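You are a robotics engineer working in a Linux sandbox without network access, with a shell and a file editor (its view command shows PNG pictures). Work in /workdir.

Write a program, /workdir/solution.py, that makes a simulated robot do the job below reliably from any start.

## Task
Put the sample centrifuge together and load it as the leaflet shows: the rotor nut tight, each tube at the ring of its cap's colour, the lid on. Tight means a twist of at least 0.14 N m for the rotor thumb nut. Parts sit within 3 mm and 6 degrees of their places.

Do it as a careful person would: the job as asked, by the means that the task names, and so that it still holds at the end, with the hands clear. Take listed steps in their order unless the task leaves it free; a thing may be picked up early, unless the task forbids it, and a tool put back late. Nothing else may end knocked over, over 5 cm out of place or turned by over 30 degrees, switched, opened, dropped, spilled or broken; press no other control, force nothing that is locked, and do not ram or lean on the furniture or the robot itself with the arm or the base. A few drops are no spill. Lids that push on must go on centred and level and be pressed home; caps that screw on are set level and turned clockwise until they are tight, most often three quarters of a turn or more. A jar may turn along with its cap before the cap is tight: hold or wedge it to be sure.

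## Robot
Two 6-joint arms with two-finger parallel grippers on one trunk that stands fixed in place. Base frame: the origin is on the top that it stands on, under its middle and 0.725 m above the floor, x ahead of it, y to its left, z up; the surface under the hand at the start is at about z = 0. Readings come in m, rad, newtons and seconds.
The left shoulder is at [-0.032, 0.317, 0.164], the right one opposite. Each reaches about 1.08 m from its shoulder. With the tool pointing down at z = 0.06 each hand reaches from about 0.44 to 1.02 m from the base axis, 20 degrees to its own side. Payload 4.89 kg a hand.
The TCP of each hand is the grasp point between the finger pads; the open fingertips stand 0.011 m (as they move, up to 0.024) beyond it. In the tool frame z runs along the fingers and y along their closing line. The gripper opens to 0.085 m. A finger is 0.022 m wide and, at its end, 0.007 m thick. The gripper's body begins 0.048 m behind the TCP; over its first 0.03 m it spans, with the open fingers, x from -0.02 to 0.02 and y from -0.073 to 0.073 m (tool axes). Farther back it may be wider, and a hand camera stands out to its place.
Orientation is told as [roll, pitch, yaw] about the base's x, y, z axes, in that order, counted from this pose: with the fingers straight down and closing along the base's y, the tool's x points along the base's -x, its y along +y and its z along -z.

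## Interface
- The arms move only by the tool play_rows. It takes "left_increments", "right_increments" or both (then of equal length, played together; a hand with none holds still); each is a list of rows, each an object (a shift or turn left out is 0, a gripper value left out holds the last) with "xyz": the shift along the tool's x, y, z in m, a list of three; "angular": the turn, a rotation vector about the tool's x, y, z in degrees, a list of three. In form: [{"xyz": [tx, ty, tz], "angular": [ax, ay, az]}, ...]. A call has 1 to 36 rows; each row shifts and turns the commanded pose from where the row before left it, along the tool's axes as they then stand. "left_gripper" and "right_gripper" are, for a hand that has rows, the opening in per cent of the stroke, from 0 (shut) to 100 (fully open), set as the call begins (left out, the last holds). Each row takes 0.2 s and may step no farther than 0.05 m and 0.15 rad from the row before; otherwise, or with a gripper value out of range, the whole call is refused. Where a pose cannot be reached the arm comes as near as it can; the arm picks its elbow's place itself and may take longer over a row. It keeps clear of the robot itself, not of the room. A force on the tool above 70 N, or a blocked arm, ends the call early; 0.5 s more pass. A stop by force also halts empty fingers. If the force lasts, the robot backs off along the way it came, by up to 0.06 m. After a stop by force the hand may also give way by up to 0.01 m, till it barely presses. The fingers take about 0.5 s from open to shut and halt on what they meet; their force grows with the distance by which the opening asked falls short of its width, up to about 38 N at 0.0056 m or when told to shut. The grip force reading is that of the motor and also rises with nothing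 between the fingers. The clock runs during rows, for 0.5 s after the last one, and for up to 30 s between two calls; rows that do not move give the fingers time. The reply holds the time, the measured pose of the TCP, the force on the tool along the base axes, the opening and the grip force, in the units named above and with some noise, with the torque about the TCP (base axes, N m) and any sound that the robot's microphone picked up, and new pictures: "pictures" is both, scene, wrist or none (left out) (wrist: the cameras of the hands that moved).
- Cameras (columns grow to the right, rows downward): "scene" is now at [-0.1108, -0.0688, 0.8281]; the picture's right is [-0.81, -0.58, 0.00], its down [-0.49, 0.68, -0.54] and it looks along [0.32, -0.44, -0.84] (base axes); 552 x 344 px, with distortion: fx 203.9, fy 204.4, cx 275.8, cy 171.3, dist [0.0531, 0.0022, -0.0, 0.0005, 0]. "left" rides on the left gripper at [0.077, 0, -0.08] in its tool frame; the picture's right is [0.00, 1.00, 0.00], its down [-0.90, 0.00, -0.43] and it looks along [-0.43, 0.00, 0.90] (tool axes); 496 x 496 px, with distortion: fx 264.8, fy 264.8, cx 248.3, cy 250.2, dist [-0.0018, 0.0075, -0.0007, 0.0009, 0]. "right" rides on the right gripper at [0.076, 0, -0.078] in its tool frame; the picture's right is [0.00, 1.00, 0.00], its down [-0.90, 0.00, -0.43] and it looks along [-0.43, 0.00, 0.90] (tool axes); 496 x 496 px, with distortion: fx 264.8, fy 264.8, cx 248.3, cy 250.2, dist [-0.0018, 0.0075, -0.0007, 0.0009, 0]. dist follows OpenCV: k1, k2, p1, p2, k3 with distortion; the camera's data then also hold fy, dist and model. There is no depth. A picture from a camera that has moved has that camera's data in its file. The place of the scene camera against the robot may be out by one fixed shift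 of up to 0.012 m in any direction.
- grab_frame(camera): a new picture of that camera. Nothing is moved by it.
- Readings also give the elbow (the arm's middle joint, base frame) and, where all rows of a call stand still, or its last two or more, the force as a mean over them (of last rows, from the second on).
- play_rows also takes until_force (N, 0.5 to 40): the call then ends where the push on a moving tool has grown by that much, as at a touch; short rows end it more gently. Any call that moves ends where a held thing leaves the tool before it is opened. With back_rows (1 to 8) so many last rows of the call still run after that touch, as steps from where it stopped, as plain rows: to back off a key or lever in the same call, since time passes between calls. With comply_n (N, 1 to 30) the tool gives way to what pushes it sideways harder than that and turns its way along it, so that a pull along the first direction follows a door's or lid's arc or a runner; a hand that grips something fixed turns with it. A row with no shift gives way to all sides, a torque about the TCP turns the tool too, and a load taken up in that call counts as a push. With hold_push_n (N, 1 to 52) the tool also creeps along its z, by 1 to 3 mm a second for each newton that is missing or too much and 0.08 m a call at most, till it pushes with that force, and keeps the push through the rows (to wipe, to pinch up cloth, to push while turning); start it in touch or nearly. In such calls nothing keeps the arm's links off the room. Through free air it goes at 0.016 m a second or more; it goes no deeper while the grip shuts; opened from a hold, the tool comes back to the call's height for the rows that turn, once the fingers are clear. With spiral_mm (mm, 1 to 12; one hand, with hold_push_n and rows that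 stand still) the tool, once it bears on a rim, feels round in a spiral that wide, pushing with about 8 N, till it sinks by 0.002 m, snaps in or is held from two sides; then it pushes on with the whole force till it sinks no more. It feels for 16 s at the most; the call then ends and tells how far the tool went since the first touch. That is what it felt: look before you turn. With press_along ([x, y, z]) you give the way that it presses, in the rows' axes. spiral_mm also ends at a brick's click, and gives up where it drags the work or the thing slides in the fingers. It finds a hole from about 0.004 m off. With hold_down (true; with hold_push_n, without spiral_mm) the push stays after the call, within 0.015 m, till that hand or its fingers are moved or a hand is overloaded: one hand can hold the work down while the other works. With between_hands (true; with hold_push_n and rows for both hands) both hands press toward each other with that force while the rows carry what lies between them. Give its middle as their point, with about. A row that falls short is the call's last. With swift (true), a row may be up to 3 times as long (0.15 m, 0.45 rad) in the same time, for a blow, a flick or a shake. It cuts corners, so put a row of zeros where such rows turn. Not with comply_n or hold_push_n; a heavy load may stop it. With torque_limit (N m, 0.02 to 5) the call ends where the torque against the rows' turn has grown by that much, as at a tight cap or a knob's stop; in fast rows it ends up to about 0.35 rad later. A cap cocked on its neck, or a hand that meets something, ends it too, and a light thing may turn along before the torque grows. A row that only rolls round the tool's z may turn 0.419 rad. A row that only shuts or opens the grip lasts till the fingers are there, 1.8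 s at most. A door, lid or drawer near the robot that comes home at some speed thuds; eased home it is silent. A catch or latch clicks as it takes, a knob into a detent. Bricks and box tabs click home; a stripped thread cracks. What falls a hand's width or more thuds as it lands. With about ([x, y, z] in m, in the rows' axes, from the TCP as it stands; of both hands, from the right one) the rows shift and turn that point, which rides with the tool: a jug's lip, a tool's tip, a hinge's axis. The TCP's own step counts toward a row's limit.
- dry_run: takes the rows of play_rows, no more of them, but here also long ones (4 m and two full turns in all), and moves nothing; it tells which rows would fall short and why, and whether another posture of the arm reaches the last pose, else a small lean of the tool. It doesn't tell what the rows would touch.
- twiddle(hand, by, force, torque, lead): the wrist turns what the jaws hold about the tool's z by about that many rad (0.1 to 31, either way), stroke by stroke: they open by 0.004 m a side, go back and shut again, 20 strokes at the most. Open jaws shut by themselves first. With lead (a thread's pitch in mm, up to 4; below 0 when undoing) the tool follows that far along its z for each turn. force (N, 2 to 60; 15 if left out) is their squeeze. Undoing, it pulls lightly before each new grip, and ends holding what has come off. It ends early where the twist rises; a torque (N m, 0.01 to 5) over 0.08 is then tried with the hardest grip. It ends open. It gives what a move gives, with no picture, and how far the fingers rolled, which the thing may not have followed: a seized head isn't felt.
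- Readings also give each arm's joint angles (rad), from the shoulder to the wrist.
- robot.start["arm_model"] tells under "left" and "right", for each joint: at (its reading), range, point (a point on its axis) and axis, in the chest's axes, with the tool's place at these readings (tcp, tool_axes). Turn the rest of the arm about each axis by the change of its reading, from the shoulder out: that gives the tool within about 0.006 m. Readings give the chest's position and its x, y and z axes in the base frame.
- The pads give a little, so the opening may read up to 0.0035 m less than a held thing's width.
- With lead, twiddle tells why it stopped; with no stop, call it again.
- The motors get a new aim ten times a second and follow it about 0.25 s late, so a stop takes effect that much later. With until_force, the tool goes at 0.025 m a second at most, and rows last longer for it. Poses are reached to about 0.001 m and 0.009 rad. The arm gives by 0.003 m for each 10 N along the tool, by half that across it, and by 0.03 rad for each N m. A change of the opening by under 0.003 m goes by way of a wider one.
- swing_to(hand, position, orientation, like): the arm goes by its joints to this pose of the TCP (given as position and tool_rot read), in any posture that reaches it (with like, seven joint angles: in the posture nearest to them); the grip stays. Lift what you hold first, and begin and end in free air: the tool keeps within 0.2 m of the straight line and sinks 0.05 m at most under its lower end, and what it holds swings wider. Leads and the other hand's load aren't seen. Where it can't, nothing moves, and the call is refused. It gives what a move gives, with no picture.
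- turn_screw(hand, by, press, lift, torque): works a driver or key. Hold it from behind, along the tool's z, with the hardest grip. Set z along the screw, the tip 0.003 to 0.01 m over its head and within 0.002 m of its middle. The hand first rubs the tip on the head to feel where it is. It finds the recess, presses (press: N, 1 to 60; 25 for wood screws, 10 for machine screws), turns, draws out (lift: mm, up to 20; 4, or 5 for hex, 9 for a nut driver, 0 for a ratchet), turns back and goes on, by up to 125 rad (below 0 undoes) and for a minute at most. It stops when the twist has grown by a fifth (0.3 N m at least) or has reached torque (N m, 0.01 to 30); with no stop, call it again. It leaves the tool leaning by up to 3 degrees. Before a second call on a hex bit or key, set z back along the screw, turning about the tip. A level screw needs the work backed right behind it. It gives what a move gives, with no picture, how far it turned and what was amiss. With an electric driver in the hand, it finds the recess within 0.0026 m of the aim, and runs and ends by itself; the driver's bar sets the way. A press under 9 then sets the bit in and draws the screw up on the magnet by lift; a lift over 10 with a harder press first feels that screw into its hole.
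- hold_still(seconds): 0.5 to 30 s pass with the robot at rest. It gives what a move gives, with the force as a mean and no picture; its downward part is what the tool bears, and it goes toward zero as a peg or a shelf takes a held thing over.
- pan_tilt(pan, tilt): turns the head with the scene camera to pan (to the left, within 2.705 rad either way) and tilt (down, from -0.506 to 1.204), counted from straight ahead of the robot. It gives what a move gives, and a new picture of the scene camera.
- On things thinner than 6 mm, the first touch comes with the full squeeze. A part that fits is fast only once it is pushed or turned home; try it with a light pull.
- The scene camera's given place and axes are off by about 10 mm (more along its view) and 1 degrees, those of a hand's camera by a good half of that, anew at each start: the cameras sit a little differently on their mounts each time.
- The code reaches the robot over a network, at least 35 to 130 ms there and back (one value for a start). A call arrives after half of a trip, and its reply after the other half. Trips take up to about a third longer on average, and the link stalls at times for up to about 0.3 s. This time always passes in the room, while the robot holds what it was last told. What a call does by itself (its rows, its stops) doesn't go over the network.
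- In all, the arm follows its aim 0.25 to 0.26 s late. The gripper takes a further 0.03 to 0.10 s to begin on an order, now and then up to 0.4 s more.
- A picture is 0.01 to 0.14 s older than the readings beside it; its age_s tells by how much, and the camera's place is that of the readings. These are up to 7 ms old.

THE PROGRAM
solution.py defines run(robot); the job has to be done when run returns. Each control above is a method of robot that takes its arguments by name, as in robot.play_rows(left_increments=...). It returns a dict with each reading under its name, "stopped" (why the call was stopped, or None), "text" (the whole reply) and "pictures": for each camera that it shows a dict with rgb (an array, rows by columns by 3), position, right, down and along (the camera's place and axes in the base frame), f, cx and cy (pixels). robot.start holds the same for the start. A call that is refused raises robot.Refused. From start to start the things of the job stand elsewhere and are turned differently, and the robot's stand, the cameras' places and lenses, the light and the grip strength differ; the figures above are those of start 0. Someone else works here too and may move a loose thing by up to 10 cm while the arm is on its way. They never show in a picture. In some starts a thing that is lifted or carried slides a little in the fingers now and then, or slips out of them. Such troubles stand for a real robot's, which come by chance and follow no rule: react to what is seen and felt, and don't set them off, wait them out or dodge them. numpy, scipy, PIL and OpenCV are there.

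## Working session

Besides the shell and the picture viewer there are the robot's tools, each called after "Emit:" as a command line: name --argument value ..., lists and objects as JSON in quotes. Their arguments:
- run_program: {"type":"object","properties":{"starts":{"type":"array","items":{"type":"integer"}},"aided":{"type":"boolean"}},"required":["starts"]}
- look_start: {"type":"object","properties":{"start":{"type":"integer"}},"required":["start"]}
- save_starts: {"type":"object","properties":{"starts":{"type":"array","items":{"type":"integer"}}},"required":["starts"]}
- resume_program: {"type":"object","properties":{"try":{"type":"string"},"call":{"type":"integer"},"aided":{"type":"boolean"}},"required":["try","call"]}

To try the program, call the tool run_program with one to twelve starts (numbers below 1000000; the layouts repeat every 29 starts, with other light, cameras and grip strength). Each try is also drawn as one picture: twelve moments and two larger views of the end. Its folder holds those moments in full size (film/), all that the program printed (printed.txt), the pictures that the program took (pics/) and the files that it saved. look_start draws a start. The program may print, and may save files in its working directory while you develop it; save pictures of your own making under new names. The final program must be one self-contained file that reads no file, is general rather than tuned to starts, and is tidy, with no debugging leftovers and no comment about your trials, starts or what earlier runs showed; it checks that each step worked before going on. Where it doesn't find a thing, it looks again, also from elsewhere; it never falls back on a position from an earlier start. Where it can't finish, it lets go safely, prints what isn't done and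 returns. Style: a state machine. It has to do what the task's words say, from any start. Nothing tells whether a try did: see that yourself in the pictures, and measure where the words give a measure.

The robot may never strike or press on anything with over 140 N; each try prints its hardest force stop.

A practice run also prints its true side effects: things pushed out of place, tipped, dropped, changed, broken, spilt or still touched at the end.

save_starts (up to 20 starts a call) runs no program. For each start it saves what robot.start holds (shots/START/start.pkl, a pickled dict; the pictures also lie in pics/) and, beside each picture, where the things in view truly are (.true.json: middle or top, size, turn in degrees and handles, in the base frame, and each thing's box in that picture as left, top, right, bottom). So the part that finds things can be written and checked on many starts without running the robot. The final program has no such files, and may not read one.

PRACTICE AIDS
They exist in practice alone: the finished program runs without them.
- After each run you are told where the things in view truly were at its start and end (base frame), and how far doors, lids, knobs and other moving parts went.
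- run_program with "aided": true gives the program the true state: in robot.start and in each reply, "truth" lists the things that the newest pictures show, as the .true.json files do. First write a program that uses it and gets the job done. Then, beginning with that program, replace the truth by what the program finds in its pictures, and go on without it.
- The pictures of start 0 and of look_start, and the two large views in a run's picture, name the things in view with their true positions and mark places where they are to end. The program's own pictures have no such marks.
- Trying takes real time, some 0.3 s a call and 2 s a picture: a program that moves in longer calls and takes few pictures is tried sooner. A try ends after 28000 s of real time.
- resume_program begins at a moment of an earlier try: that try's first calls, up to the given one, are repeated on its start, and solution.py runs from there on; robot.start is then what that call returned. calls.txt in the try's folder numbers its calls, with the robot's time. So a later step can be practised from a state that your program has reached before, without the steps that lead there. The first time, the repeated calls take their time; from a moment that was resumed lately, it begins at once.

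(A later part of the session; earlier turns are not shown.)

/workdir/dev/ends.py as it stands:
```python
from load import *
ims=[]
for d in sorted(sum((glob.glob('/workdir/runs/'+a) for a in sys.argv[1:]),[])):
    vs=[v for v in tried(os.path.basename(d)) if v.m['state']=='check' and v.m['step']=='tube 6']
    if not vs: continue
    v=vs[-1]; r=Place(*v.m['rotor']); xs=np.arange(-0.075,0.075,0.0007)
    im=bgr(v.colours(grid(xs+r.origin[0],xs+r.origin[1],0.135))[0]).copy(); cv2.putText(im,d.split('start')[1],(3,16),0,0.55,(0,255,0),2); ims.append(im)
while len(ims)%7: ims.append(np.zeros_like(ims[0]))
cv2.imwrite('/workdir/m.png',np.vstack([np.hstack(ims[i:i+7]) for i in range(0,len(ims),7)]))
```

```bash
cd /workdir; cat mk.sh; ./mk.sh dev/log.py; wc -l solution.py src/*.py; diff -r src dev/src_060 | head -120
```

```text
#!/bin/bash
cd /workdir; cat $(LC_ALL=C ls src/*.py) "$@" > solution.py
  2559 solution.py
    27 src/a_head.py
   229 src/b_arm.py
   134 src/c_view.py
   149 src/ca_parts.py
   113 src/cb_fit.py
   339 src/cc_find.py
   386 src/d_room.py
   244 src/f_scout.py
   302 src/g_plan.py
   531 src/h_job.py
  5013 total
diff -r src/ca_parts.py dev/src_060/ca_parts.py
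9a10
> NUT_TIGHT = 0.138               # z of the nut's underside, once it is screwed down
51,52d51
< TIGHT_NUT = replace(NUT, sits=0.138,        # screwed down, with the spindle's end flush in its hole
<                     circles=((0.016, 0.015, FAR), (0.003, 0.0155, TOP), (0.016, 0.0057, NEAR)))
diff -r src/cc_find.py dev/src_060/cc_find.py
12d11
<     laden: bool = False         # of the centrifuge: whether tubes may stand in it
32,33c31
<             crown = [(*self.xy, 0.06, 0.163 if self.laden else 0.125), (*self.xy, 0.025, 0.163)]
<             return [(*self.xy, kind.radius, kind.height), *crown, *block]
---
>             return [(*self.xy, kind.radius, kind.height), (*self.xy, 0.06, 0.163), *block]
333,334c331
<     shape, least = (TIGHT_NUT, 0.55) if kind is NUT and seat.origin[2] < TIGHT_NUT.sits + 0.001 else (kind, 0.45)
<     seen = fit(views, shape, seat, (0.0015, 0.0015, 0, 0, 0, 0), above=ROTOR_TOP * (kind is not LID))
---
>     seen = fit(views, kind, seat, (0.0015, 0.0015, 0, 0, 0, 0), above=ROTOR_TOP * (kind is not LID))
339c336
<     return seen.match > least and apart(seen.place.origin, seat.origin) < 0.0025
---
>     return seen.match > 0.45 and apart(seen.place.origin, seat.origin) < 0.0025
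diff -r src/g_plan.py dev/src_060/g_plan.py
182,185c182
<         """The cost of taking a thing in this pose, or None if that cannot be done.
< 
<         The hand goes in by touch, so for a standing part it may at worst use up the margins of its model.
<         """
---
>         """The cost of taking a thing in this pose, or None if that cannot be done."""
187,192c184,188
<         gap, least = rig.gap(hand, pose, opening, NO_BALLS, [thing], low=True), 0.0 if thing.lying else -0.005
<         if gap <= least or opening >= STROKE:
<             return None
<         above = rig.gap(hand, up, opening, balls_of(thing.kind, held_as(thing, pose)), [thing], low=True)
<         gap = min(gap, above, rig.gap(hand, backed_off(pose, 0.03), opening, NO_BALLS, [thing], low=True))
<         if above <= 0 or gap <= least or not rig.can_make_way(hand, [pose, up], opening):
---
>         gap = rig.gap(hand, pose, opening, NO_BALLS, [thing], low=True) if opening < STROKE else -1.0
>         if gap > 0:
>             gap = min(gap, rig.gap(hand, up, opening, balls_of(thing.kind, held_as(thing, pose)), [thing], low=True),
>                       rig.gap(hand, backed_off(pose, 0.03), opening, NO_BALLS, [thing], low=True))
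>         if gap <= 0 or not rig.can_make_way(hand, [pose, up], opening):
198c194
<                 + (gap < 0) * (15 - 2000 * gap) + self.doubt(hand, pose) + self.blindness(thing, pose))
---
>                 + self.doubt(hand, pose) + self.blindness(thing, pose))
diff -r src/h_job.py dev/src_060/h_job.py
183d182
<         self.room.base.laden = self.kind in (TUBE, LID)
412c411
<         middle = point(self.rotor.origin, TIGHT_NUT.sits + 0.0075 + TIP)
---
>         middle = point(self.rotor.origin, NUT_TIGHT + 0.0075 + TIP)
449c448
<                 heights = [TIGHT_NUT.sits] if self.tight else np.linspace(NUT.sits, TIGHT_NUT.sits, 3)
---
>                 heights = [NUT_TIGHT] if self.tight else np.linspace(NUT.sits, NUT_TIGHT, 3)
```

Emit:
run_program --starts '[277,278,279,280,281,293]'

```text
start 277: the program ran to its end; ended at 931 s after 353 calls; force stops 0; side effects: none; picture: runs/065_start277/film.png
truly, at the start (base frame, m): rotor middle [0.214, 0.174, 0.013], turned 6.0 degrees; clamp washer middle [0.223, 0.326, 0.005], turned 113.0 degrees; steel bucket middle [0.163, -0.142, 0.032], turned 37.0 degrees; red capped tube middle [0.37, -0.332, 0.056], turned -89.0 degrees; steel bucket middle [0.538, -0.429, 0.032], turned -9.0 degrees; blue capped tube middle [0.367, -0.209, 0.056], turned -89.0 degrees; steel bucket middle [0.426, -0.198, 0.032], turned -171.0 degrees; yellow capped tube middle [0.368, -0.25, 0.056], turned -89.0 degrees; steel bucket middle [0.105, -0.175, 0.032], turned 142.0 degrees; red capped tube middle [0.372, -0.414, 0.056], turned -89.0 degrees; blue capped tube middle [0.369, -0.291, 0.056], turned -89.0 degrees; steel bucket middle [0.438, -0.364, 0.032], turned 55.0 degrees; yellow capped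 tube middle [0.371, -0.373, 0.056], turned -89.0 degrees; dome lid middle [0.478, 0.21, 0.05], turned 162.0 degrees; rotor thumb nut middle [0.297, 0.295, 0.008], turned 76.0 degrees; centrifuge leaflet middle [0.619, -0.166, 0.133], turned -90.0 degrees
truly, at the end (base frame, m): rotor middle [0.33, -0.039, 0.116], turned -89.0 degrees; clamp washer middle [0.33, -0.04, 0.134], turned 114.0 degrees; steel bucket middle [0.306, 0.001, 0.09], turned -95.0 degrees; red capped tube middle [0.377, -0.038, 0.112], turned 1.0 degrees; steel bucket middle [0.307, -0.08, 0.09], turned -110.0 degrees; blue capped tube middle [0.307, -0.079, 0.112], turned 133.0 degrees; steel bucket middle [0.284, -0.041, 0.09], turned -4.0 degrees; yellow capped tube middle [0.354, -0.078, 0.112], turned 123.0 degrees; steel bucket middle [0.354, -0.079, 0.09], turned 156.0 degrees; red capped tube middle [0.284, -0.04, 0.112], turned -179.0 degrees; steel bucket middle [0.352, 0.002, 0.09], turned -111.0 degrees; blue capped tube middle [0.352, 0.002, 0.112], turned -20.0 degrees; steel bucket middle [0.377, -0.038, 0.09], turned 63.0 degrees; yellow capped tube middle [0.306, 0.001, 0.112], turned 54.0 degrees; dome lid middle [0.329, -0.04, 0.145], turned 129.0 degrees; rotor thumb nut middle [0.33, -0.04, 0.146], turned -16.0 degrees
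#59 stopped in row 6 (right hand): the held thing left the tool; the commanded pose is now the measured one
grip: the rotor did not come up
approach: the right arm would fall short
#331 moved lid [11.  4.  0.]
Done: the centrifuge is loaded and shut.
calls 353 time 931.4 pics 71 cpu 72 MB 362

start 278: the program ran to its end; ended at 878 s after 335 calls; force stops 0; side effects: none; picture: runs/065_start278/film.png
truly, at the start (base frame, m): rotor middle [0.055, 0.151, 0.013], turned 6.0 degrees; clamp washer middle [0.24, 0.208, 0.005], turned -50.0 degrees; steel bucket middle [0.421, 0.02, 0.032], turned 31.0 degrees; red capped tube middle [0.28, -0.275, 0.056], turned -90.0 degrees; steel bucket middle [0.103, -0.099, 0.032], turned -110.0 degrees; blue capped tube middle [0.281, -0.152, 0.056], turned -90.0 degrees; steel bucket middle [0.388, -0.272, 0.032], turned 51.0 degrees; yellow capped tube middle [0.281, -0.193, 0.056], turned -90.0 degrees; steel bucket middle [0.393, -0.13, 0.032], turned 118.0 degrees; red capped tube middle [0.28, -0.357, 0.056], turned -90.0 degrees; steel bucket middle [0.145, -0.029, 0.032], turned 164.0 degrees; blue capped tube middle [0.28, -0.234, 0.056], turned -90.0 degrees; steel bucket middle [0.103, -0.155, 0.032], turned 68.0 degrees; yellow capped tube middle [0.28, -0.316, 0.056], turned -90.0 degrees; dome lid middle [0.462, 0.248, 0.05], turned -85.0 degrees; rotor thumb nut middle [0.3, 0.374, 0.008], turned 65.0 degrees
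truly, at the end (base frame, m): rotor middle [0.28, 0.01, 0.116], turned 87.0 degrees; clamp washer middle [0.28, 0.009, 0.134], turned -92.0 degrees; steel bucket middle [0.26, 0.051, 0.09], turned -13.0 degrees; red capped tube middle [0.327, 0.007, 0.112], turned -170.0 degrees; steel bucket middle [0.306, 0.048, 0.09], turned -55.0 degrees; blue capped tube middle [0.254, -0.031, 0.112], turned -159.0 degrees; steel bucket middle [0.234, 0.012, 0.09], turned -146.0 degrees; yellow capped tube middle [0.302, -0.032, 0.112], turned -66.0 degrees; steel bucket middle [0.327, 0.006, 0.09], turned 165.0 degrees; red capped tube middle [0.234, 0.012, 0.112], turned 175.0 degrees; steel bucket middle [0.302, -0.032, 0.09], turned -64.0 degrees; blue capped tube middle [0.306, 0.048, 0.112], turned 33.0 degrees; steel bucket middle [0.255, -0.03, 0.09], turned 21.0 degrees; yellow capped tube middle [0.26, 0.051, 0.112], turned 31.0 degrees; dome lid middle [0.281, 0.01, 0.145], turned -122.0 degrees; rotor thumb nut middle [0.28, 0.01, 0.146], turned 17.0 degrees
#317 moved lid [10.  3.  0.]
Done: the centrifuge is loaded and shut.
calls 335 time 878.2 pics 69 cpu 69 MB 538

start 279: the program ran to its end; ended at 942 s after 358 calls; force stops 0; side effects: none; picture: runs/065_start279/film.png
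truly, at the start (base frame, m): rotor middle [0.276, 0.231, 0.013], turned -87.0 degrees; clamp washer middle [0.371, 0.339, 0.005], turned -113.0 degrees; steel bucket middle [0.463, -0.053, 0.032], turned -98.0 degrees; red capped tube middle [0.365, -0.26, 0.056], turned -90.0 degrees; steel bucket middle [0.471, 0.018, 0.032], turned -105.0 degrees; blue capped tube middle [0.365, -0.137, 0.056], turned -90.0 degrees; steel bucket middle [0.182, -0.258, 0.032], turned -46.0 degrees; yellow capped tube middle [0.365, -0.178, 0.056], turned -90.0 degrees; steel bucket middle [0.489, -0.194, 0.032], turned -91.0 degrees; red capped tube middle [0.365, -0.342, 0.056], turned -90.0 degrees; steel bucket middle [0.31, -0.274, 0.032], turned 115.0 degrees; blue capped tube middle [0.365, -0.219, 0.056], turned -90.0 degrees; steel bucket middle [0.103, -0.048, 0.032], turned 124.0 degrees; yellow capped tube middle [0.365, -0.301, 0.056], turned -90.0 degrees; dome lid middle [0.514, 0.272, 0.05], turned -10.0 degrees; rotor thumb nut middle [0.302, 0.337, 0.008], turned 121.0 degrees
truly, at the end (base frame, m): rotor middle [0.33, 0.01, 0.116], turned -93.0 degrees; clamp washer middle [0.33, 0.01, 0.134], turned -156.0 degrees; steel bucket middle [0.309, 0.051, 0.09], turned 9.0 degrees; red capped tube middle [0.377, 0.008, 0.112], turned 180.0 degrees; steel bucket middle [0.305, -0.029, 0.09], turned -62.0 degrees; blue capped tube middle [0.305, -0.029, 0.112], turned 179.0 degrees; steel bucket middle [0.351, -0.032, 0.09], turned -41.0 degrees; yellow capped tube middle [0.351, -0.031, 0.112], turned -72.0 degrees; steel bucket middle [0.284, 0.012, 0.09], turned 69.0 degrees; red capped tube middle [0.284, 0.012, 0.112], turned 178.0 degrees; steel bucket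 middle [0.377, 0.007, 0.09], turned 110.0 degrees; blue capped tube middle [0.356, 0.048, 0.112], turned -51.0 degrees; steel bucket middle [0.356, 0.049, 0.09], turned 145.0 degrees; yellow capped tube middle [0.309, 0.051, 0.112], turned 36.0 degrees; dome lid middle [0.331, 0.01, 0.145], turned -52.0 degrees; rotor thumb nut middle [0.33, 0.01, 0.146], turned 64.0 degrees
Done: the centrifuge is loaded and shut.
calls 358 time 942.0 pics 76 cpu 88 MB 549

start 280: the program ran to its end; ended at 898 s after 329 calls; force stops 0; side effects: none; picture: runs/065_start280/film.png
truly, at the start (base frame, m): rotor middle [0.243, 0.212, 0.013], turned -67.0 degrees; clamp washer middle [0.09, 0.269, 0.005], turned -99.0 degrees; steel bucket middle [0.081, 0.039, 0.032], turned 40.0 degrees; red capped tube middle [0.315, -0.26, 0.056], turned -90.0 degrees; steel bucket middle [0.255, -0.218, 0.032], turned -157.0 degrees; blue capped tube middle [0.315, -0.137, 0.056], turned -90.0 degrees; steel bucket middle [0.099, -0.144, 0.032], turned -52.0 degrees; yellow capped tube middle [0.315, -0.178, 0.056], turned -90.0 degrees; steel bucket middle [0.401, -0.269, 0.032], turned 137.0 degrees; red capped tube middle [0.315, -0.342, 0.056], turned -90.0 degrees; steel bucket middle [0.134, -0.024, 0.032], turned -81.0 degrees; blue capped tube middle [0.315, -0.219, 0.056], turned -90.0 degrees; steel bucket middle [0.4, -0.16, 0.032], turned 119.0 degrees; yellow capped tube middle [0.315, -0.301, 0.056], turned -90.0 degrees; dome lid middle [0.474, 0.261, 0.05], turned -86.0 degrees; rotor thumb nut middle [0.251, 0.34, 0.008], turned -179.0 degrees
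truly, at the end (base frame, m): rotor middle [0.28, 0.01, 0.116], turned -94.0 degrees; clamp washer middle [0.28, 0.01, 0.134], turned 172.0 degrees; steel bucket middle [0.306, 0.048, 0.09], turned 70.0 degrees; red capped tube middle [0.327, 0.007, 0.112], turned 174.0 degrees; steel bucket middle [0.26, 0.052, 0.09], turned -39.0 degrees; blue capped tube middle [0.254, -0.028, 0.112], turned 173.0 degrees; steel bucket middle [0.254, -0.028, 0.09], turned -88.0 degrees; yellow capped tube middle [0.3, -0.031, 0.112], turned -62.0 degrees; steel bucket middle [0.327, 0.006, 0.09], turned 126.0 degrees; red capped tube middle [0.234, 0.013, 0.112], turned 175.0 degrees; steel bucket middle [0.3, -0.032, 0.09], turned -15.0 degrees; blue capped tube middle [0.305, 0.048, 0.112], turned -43.0 degrees; steel bucket middle [0.234, 0.013, 0.09], turned -86.0 degrees; yellow capped tube middle [0.26, 0.052, 0.112], turned 32.0 degrees; dome lid middle [0.28, 0.009, 0.145], turned -125.0 degrees; rotor thumb nut middle [0.28, 0.01, 0.146], turned 143.0 degrees
Done: the centrifuge is loaded and shut.
calls 329 time 898.3 pics 68 cpu 73 MB 363

start 281: the program ran to its end; ended at 845 s after 309 calls; force stops 0; side effects: none; picture: runs/065_start281/film.png
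truly, at the start (base frame, m): rotor middle [0.302, -0.288, 0.013], turned -85.0 degrees; clamp washer middle [0.513, -0.431, 0.005], turned 141.0 degrees; red capped tube middle [0.365, -0.848, 0.056], turned -86.0 degrees; steel bucket middle [0.196, -0.752, 0.032], turned 29.0 degrees; blue capped tube middle [0.356, -0.725, 0.056], turned -86.0 degrees; steel bucket middle [0.149, -0.907, 0.032], turned 87.0 degrees; yellow capped tube middle [0.359, -0.766, 0.056], turned -86.0 degrees; steel bucket middle [0.216, -0.993, 0.032], turned -136.0 degrees; red capped tube middle [0.371, -0.929, 0.056], turned -86.0 degrees; steel bucket middle [0.128, -0.602, 0.032], turned 31.0 degrees; blue capped tube middle [0.362, -0.807, 0.056], turned -86.0 degrees; steel bucket middle [0.538, -0.953, 0.032], turned -173.0 degrees; yellow capped tube middle [0.368, -0.889, 0.056], turned -86.0 degrees; dome lid middle [0.52, -0.288, 0.05], turned 179.0 degrees; rotor thumb nut middle [0.371, -0.158, 0.008], turned -106.0 degrees; rice jar middle [0.68, -0.06, 0.048], turned -104.0 degrees
truly, at the end (base frame, m): rotor middle [0.33, -0.539, 0.116], turned -91.0 degrees; clamp washer middle [0.33, -0.539, 0.134], turned 126.0 degrees; steel bucket middle [0.306, -0.579, 0.09], turned 22.0 degrees; red capped tube middle [0.376, -0.54, 0.112], turned -2.0 degrees; steel bucket middle [0.353, -0.58, 0.09], turned 47.0 degrees; blue capped tube middle [0.306, -0.579, 0.112], turned -146.0 degrees; steel bucket middle [0.376, -0.54, 0.09], turned -179.0 degrees; yellow capped tube middle [0.308, -0.498, 0.112], turned 92.0 degrees; steel bucket middle [0.284, -0.539, 0.09], turned 137.0 degrees; red capped tube middle [0.284, -0.539, 0.112], turned -170.0 degrees; steel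 bucket middle [0.354, -0.499, 0.09], turned 131.0 degrees; blue capped tube middle [0.354, -0.498, 0.112], turned 35.0 degrees; steel bucket middle [0.308, -0.498, 0.09], turned -165.0 degrees; yellow capped tube middle [0.353, -0.579, 0.112], turned -75.0 degrees; dome lid middle [0.331, -0.54, 0.145], turned 133.0 degrees; rotor thumb nut middle [0.33, -0.54, 0.146], turned -159.0 degrees
Done: the centrifuge is loaded and shut.
calls 309 time 844.5 pics 71 cpu 60 MB 354

start 293: the program ran to its end; ended at 972 s after 370 calls; force stops 0; side effects: none; picture: runs/065_start293/film.png
truly, at the start (base frame, m): rotor middle [0.175, 0.233, 0.013], turned -85.0 degrees; clamp washer middle [0.196, 0.433, 0.005], turned 66.0 degrees; steel bucket middle [0.089, -0.001, 0.032], turned -105.0 degrees; red capped tube middle [0.293, -0.253, 0.056], turned -84.0 degrees; steel bucket middle [0.366, -0.235, 0.032], turned 133.0 degrees; blue capped tube middle [0.279, -0.131, 0.056], turned -84.0 degrees; steel bucket middle [0.203, -0.298, 0.032], turned -150.0 degrees; yellow capped tube middle [0.284, -0.172, 0.056], turned -84.0 degrees; steel bucket middle [0.198, -0.178, 0.032], turned 34.0 degrees; red capped tube middle [0.302, -0.335, 0.056], turned -84.0 degrees; steel bucket middle [0.406, -0.366, 0.032], turned 103.0 degrees; blue capped tube middle [0.288, -0.212, 0.056], turned -84.0 degrees; steel bucket middle [0.221, -0.395, 0.032], turned 163.0 degrees; yellow capped tube middle [0.297, -0.294, 0.056], turned -84.0 degrees; dome lid middle [0.388, 0.266, 0.05], turned -93.0 degrees; rotor thumb nut middle [0.173, 0.366, 0.008], turned 41.0 degrees
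truly, at the end (base frame, m): rotor middle [0.23, 0.01, 0.116], turned -91.0 degrees; clamp washer middle [0.23, 0.011, 0.134], turned 115.0 degrees; steel bucket middle [0.206, -0.03, 0.09], turned 73.0 degrees; red capped tube middle [0.184, 0.012, 0.112], turned 179.0 degrees; steel bucket middle [0.183, 0.012, 0.09], turned -24.0 degrees; blue capped tube middle [0.254, 0.051, 0.112], turned -6.0 degrees; steel bucket middle [0.253, -0.03, 0.09], turned -144.0 degrees; yellow capped tube middle [0.252, -0.03, 0.112], turned -55.0 degrees; steel bucket middle [0.277, 0.009, 0.09], turned 94.0 degrees; red capped tube middle [0.278, 0.009, 0.112], turned -14.0 degrees; steel bucket middle [0.208, 0.051, 0.09], turned -130.0 degrees; blue capped tube middle [0.205, -0.03, 0.112], turned -142.0 degrees; steel bucket middle [0.254, 0.051, 0.09], turned 165.0 degrees; yellow capped tube middle [0.208, 0.051, 0.112], turned 37.0 degrees; dome lid middle [0.231, 0.01, 0.145], turned -127.0 degrees; rotor thumb nut middle [0.23, 0.01, 0.146], turned -87.0 degrees
Done: the centrifuge is loaded and shut.
calls 370 time 971.6 pics 74 cpu 84 MB 356
```

```bash
cd /workdir; grep -v '^    #' runs/065_start277/log.txt | cut -c1-200 | sed -n 1,80p; cd dev; python3 ends.py '065_*'
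```

```text
BEGIN [rotor] #0 t=0 cpu=1
UNFOLD [rotor] #0 t=0 cpu=1
LOCATE [rotor] #0 t=0 cpu=1
  wall -0.6000000000000003 base [ 0.3344 -0.035   0.    ] 0.0 [('rotor', '', 0.208, 0.175, 0.62)]
  walls off -0.005 -0.004
CALIBRATE [rotor] #4 t=13 cpu=2
  mounts {'left': array([ 0.0003,  0.0004,  0.0044, -0.0147,  0.0033,  0.0047]), 'right': array([ 0.0007,  0.0011,  0.0123, -0.    ,  0.0069, -0.0057])}
MEASURE [rotor] #34 t=88 cpu=7
  wall -0.6000000000000003 base [ 0.3299 -0.0399 -0.0001] 1.5488912201075362 [('rotor', '', 0.208, 0.175, 0.62)]
  walls off -0.000 0.000
SURVEY [rotor] #42 t=113 cpu=12
  wall -0.5920000000000003 base [ 0.3299 -0.0399 -0.0001] 1.5488912201075362 [('rotor', '', 0.214, 0.174, np.float64(4.82)), ('washer', '', 0.223, 0.326, np.float64(5.05)), ('nut', '', 0.298, 0.295, n
  walls off 0.008 0.000
CHOOSE [rotor] #51 t=155 cpu=34
  plan 2.83 right [0.2141 0.174 ]  1.08 0.0 True 
APPROACH [rotor] #51 t=155 cpu=37
  spot ([0.2144, 0.1743, 0.0], [0.4, 0.3, 0.0], np.float64(0.98))
GRIP [rotor] #55 t=166 cpu=39
  TROUBLE the rotor did not come up
RECOVER [rotor] #59 t=176 cpu=39
SEARCH [rotor] #61 t=180 cpu=39
  cands [(0.2146, 0.1718, np.False_, 0.6)]
CHOOSE [rotor] #65 t=187 cpu=39
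  plan 2.83 right [0.2146 0.1718]  1.08 0.0 True 
APPROACH [rotor] #65 t=187 cpu=40
  spot ([0.2146, 0.1716, 0.0], [0.0, -0.3, 0.0], np.float64(0.98))
GRIP [rotor] #67 t=193 cpu=41
CARRY [rotor] #71 t=202 cpu=41
  in_hand rotor d [ 0.2 -0.  -0.6] turn [-0.001  0.001 -0.003] match 0.95
FIT [rotor] #75 t=209 cpu=42
CHECK [rotor] #82 t=221 cpu=42
CHOOSE [washer] #83 t=223 cpu=42
  plan 3.76 left [0.2225 0.3261]  -0.79 0.35 True 
APPROACH [washer] #83 t=223 cpu=44
  spot ([0.2227, 0.3261, 0.0], [0.2, 0.0, 0.0], np.float64(0.96))
GRIP [washer] #85 t=228 cpu=44
CARRY [washer] #89 t=237 cpu=44
  in_hand washer d [0.1 0.1 0.1] turn [0.001 0.004 0.   ] match 0.91
FIT [washer] #93 t=245 cpu=44
CHECK [washer] #99 t=255 cpu=44
  home True washer d [-0.6 -0.4  0. ] z 0.129 match 0.78 shown 1.00
CHOOSE [nut] #100 t=256 cpu=44
  plan 0.08 left [0.2977 0.2951]  0.83 0.0 True 
APPROACH [nut] #100 t=256 cpu=46
  spot ([0.2974, 0.2952, 0.0], [-0.3, 0.1, 0.0], np.float64(1.0))
GRIP [nut] #102 t=262 cpu=46
CARRY [nut] #106 t=270 cpu=46
  in_hand nut d [-0.3  0.1  0.1] turn [ 0.003  0.001 -0.   ] match 0.94
FIT [nut] #108 t=275 cpu=46
CHECK [nut] #115 t=285 cpu=46
  home True nut d [-0.2  0.4  0. ] z 0.146 match 0.95 shown 1.00
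TIGHTEN [nut] #116 t=286 cpu=46
CHECK [nut] #128 t=453 cpu=46
  home True nut d [-0.1  0.5  0. ] z 0.138 match 0.90 shown 1.00
CHOOSE [bucket 1] #129 t=454 cpu=47
  plan 0.97 right [ 0.4266 -0.1983]  0.28 0.0 True 
APPROACH [bucket 1] #129 t=454 cpu=48
  spot ([0.4262, -0.1986, 0.0], [-0.4, -0.3, 0.0], np.float64(0.74))
GRIP [bucket 1] #133 t=461 cpu=49
CARRY [bucket 1] #137 t=470 cpu=49
  in_hand bucket d [-0.2 -0.  -0. ] turn [ 0.006 -0.005 -0.   ] match 0.99
FIT [bucket 1] #141 t=478 cpu=49
CHECK [bucket 1] #148 t=492 cpu=49
  home True bucket d [ 0.6 -0.3  0. ] z 0.058 match 0.91 shown 1.00
CHOOSE [bucket 2] #149 t=493 cpu=49
  plan 0.8 right [ 0.4386 -0.3636]  -0.11 0.0 True 
APPROACH [bucket 2] #149 t=493 cpu=51
  spot ([0.4381, -0.3639, 0.0], [-0.5, -0.3, 0.0], np.float64(0.9))
GRIP [bucket 2] #151 t=502 cpu=52
CARRY [bucket 2] #155 t=511 cpu=52
  in_hand bucket d [-0.3 -0.1  0.1] turn [-0.001 -0.001  0.   ] match 0.86
FIT [bucket 2] #157 t=514 cpu=52
CHECK [bucket 2] #162 t=526 cpu=52
  home True bucket d [ 0.2 -0.2  0. ] z 0.058 match 0.84 shown 1.00
CHOOSE [bucket 3] #163 t=527 cpu=52
  plan 1.09 left [ 0.1635 -0.1424]  -1.93 0.0 True 
APPROACH [bucket 3] #163 t=527 cpu=53
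  spot ([0.1635, -0.1426, 0.0], [0.0, -0.2, 0.0], np.float64(0.91))
GRIP [bucket 3] #167 t=534 cpu=54
CARRY [bucket 3] #171 t=543 cpu=54
```

View /workdir/m.png

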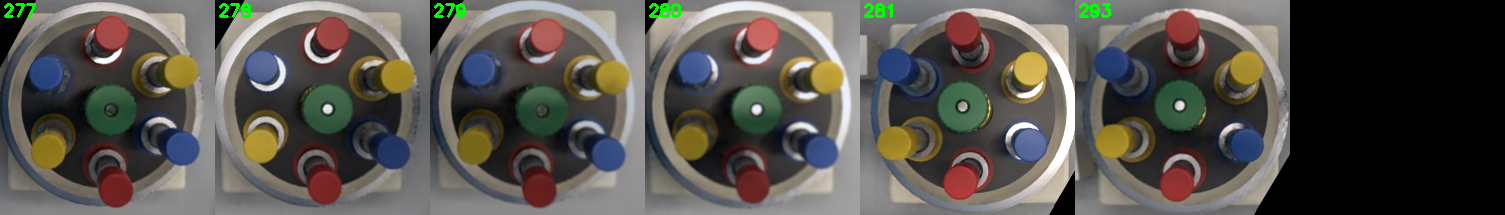

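View /workdir/runs/065_start277/film.png

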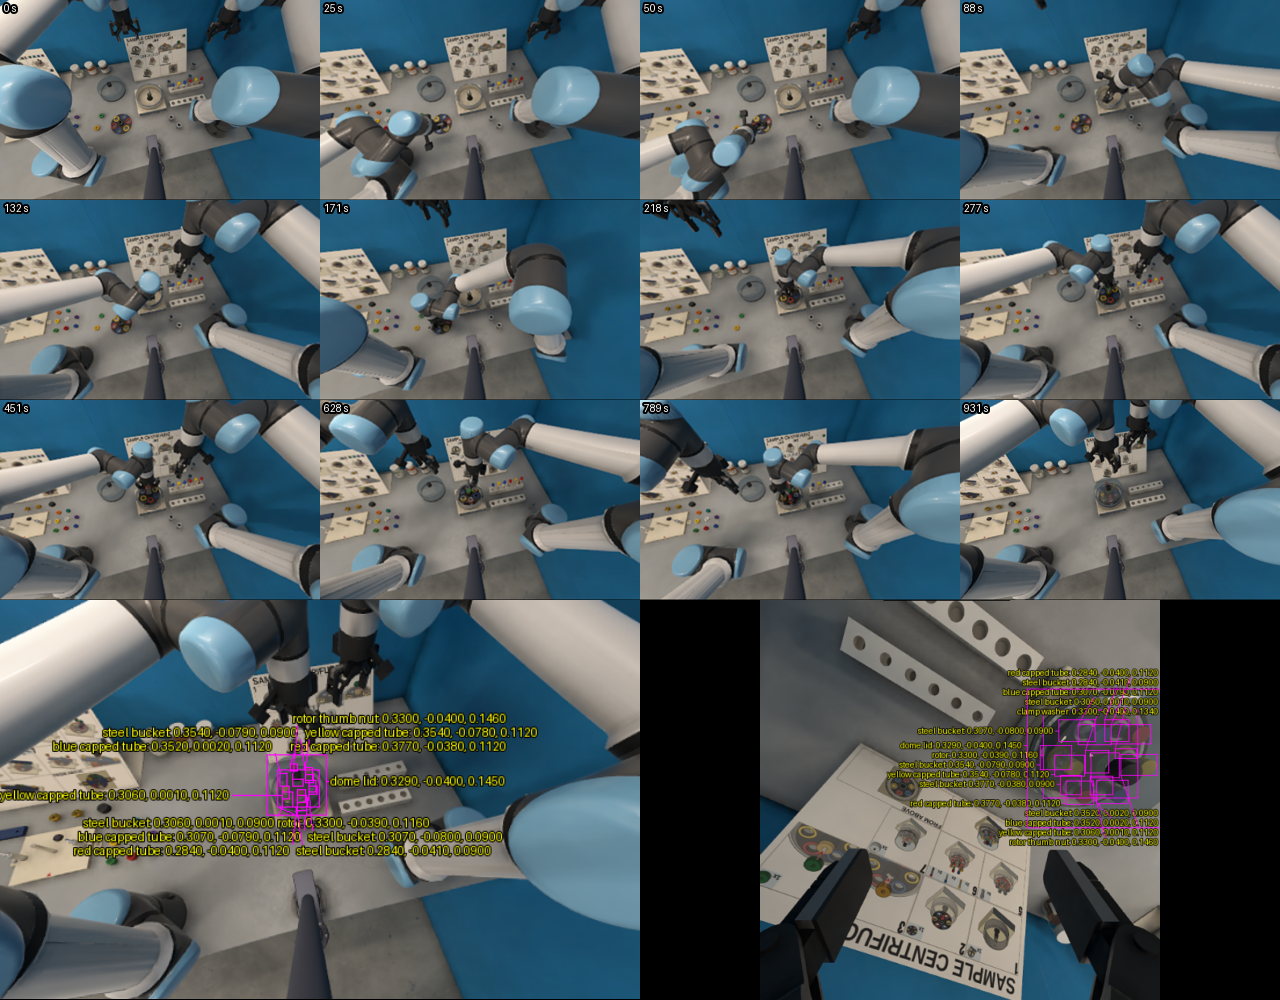

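```bash
cd /workdir; grep -n -B12 -A14 'fall short' runs/065_start277/log.txt | cut -c1-260 | head -70
```

```text
261-    #213 r 14 {'until_force': 6} p[ 0.3066 -0.0791  0.2025] r[-0.002  0.004 -2.08 ] w0.0271 F[-0.9, -0.7, 0.1] e[0.1 1.4 1.9] 
262-    #214 r 2 {'until_force': 6} p[ 0.3063 -0.0801  0.1987] r[-0.002  0.004 -2.08 ] w0.0271 F[-0.6, -0.8, 0.0] e[-0.1  1.8  2.1] 
263-    #215 r 2 {'until_force': 6} p[ 0.3063 -0.0811  0.1948] r[-0.002  0.004 -2.08 ] w0.0271 F[-0.5, 0.7, -1.0] e[-0.2  1.4  2.2] 
264-    #216 r 20 {'until_force': 7} p[ 0.3066 -0.0808  0.1379] r[-0.002  0.004 -2.08 ] w0.0271 F[0.1, -0.6, -0.2] e[0.1 1.7 1.9] 
265-    #217 r 3 {'right_gripper': 47.05882352941176} p[ 0.3066 -0.0808  0.1379] r[-0.002  0.004 -2.08 ] w0.0401 F[0.5, 0.3, 0.2] e[0.1 1.7 1.9] 
266-    #218 r 6  p[ 0.306  -0.0797  0.2149] r[-0.002  0.005 -2.08 ] w0.0401 F[-0.1, 0.0, 0.0] e[-0.6  1.1  2. ] 
267-CHECK [bucket 5] #218 t=641 cpu=58
268-    #219 r 2 {'right_gripper': 99.99999999999999} p[ 0.3059 -0.0797  0.2146] r[-0.002  0.005 -2.08 ] w0.0852 F[0.5, -0.3, 0.3] e[-0.7  1.1  1.7] 
269-  home True bucket d [0.1 0.1 0. ] z 0.058 match 0.80 shown 1.00
270-CHOOSE [bucket 6] #219 t=643 cpu=59
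271-  plan 9.17 right [ 0.1823 -0.4311]  3.05 -0.44 True 
272-APPROACH [bucket 6] #219 t=643 cpu=59
273:    #220 dry right hand would fall short: row 17, 18, 19, 20, 21, 22 (row 17: the arm would meet the robot's body; short by 0.005 m and 0.017 rad; no clear posture reaches the last pose from here; it does with the tool turned by [-0.244, 0.017, 0.105] rad 
274:  TROUBLE the right arm would fall short
275-RECOVER [bucket 6] #220 t=643 cpu=59
276-CHOOSE [bucket 6] #220 t=643 cpu=59
277-  plan 12.24 right [ 0.1823 -0.4311]  0.17 0.6 True 
278-APPROACH [bucket 6] #220 t=643 cpu=60
279-    #222 r 25 {'right_gripper': 56.47058823529411} p[ 0.231  -0.4213  0.1303] r[0.    0.599 0.175] w0.0485 F[0.4, -0.5, 0.1] e[1.7 1.7 2.6] 
280-  spot ([0.1821, -0.4315, 0.0], [-0.2, -0.3, 0.0], np.float64(0.96))
281-GRIP [bucket 6] #222 t=650 cpu=60
282-    #223 r 14 {'until_force': 5} p[ 0.1937 -0.4294  0.0763] r[0.    0.599 0.173] w0.0485 F[-0.1, -1.5, 0.6] e[1.2 1.6 1.5] 
283-    #224 r 3 {'until_force': 5} p[ 0.1907 -0.4297  0.0705] r[0.    0.599 0.173] w0.0485 F[-0.6, 0.0, 0.4] e[1.6 1.8 1.4] 
284-    #225 r 4 {'right_gripper': 0.0} p[ 0.1908 -0.4297  0.0707] r[0.    0.599 0.173] w0.0276 F[0.2, -0.7, 0.6] e[1.7 1.8 1.6] 
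285-    #226 r 6  p[ 0.2303 -0.4221  0.1293] r[0.    0.599 0.173] w0.0276 F[-0.4, -0.2, -0.1] e[1.2 1.4 1.6] 
286-CARRY [bucket 6] #226 t=658 cpu=60
287-    #228 l 4  p[0.2739 0.2079 0.3607] r[ 0.    -0.009 -0.791] w0.0846 F[0.2, -0.2, 0.7] e[1.8 0.  0.7] 
288-    #230 r 29  p[0.3554 0.0108 0.2633] r[-0.005  0.597  1.051] w0.0272 F[0.8, -0.5, -0.5] e[-1.8  1.5  2.6] 
```

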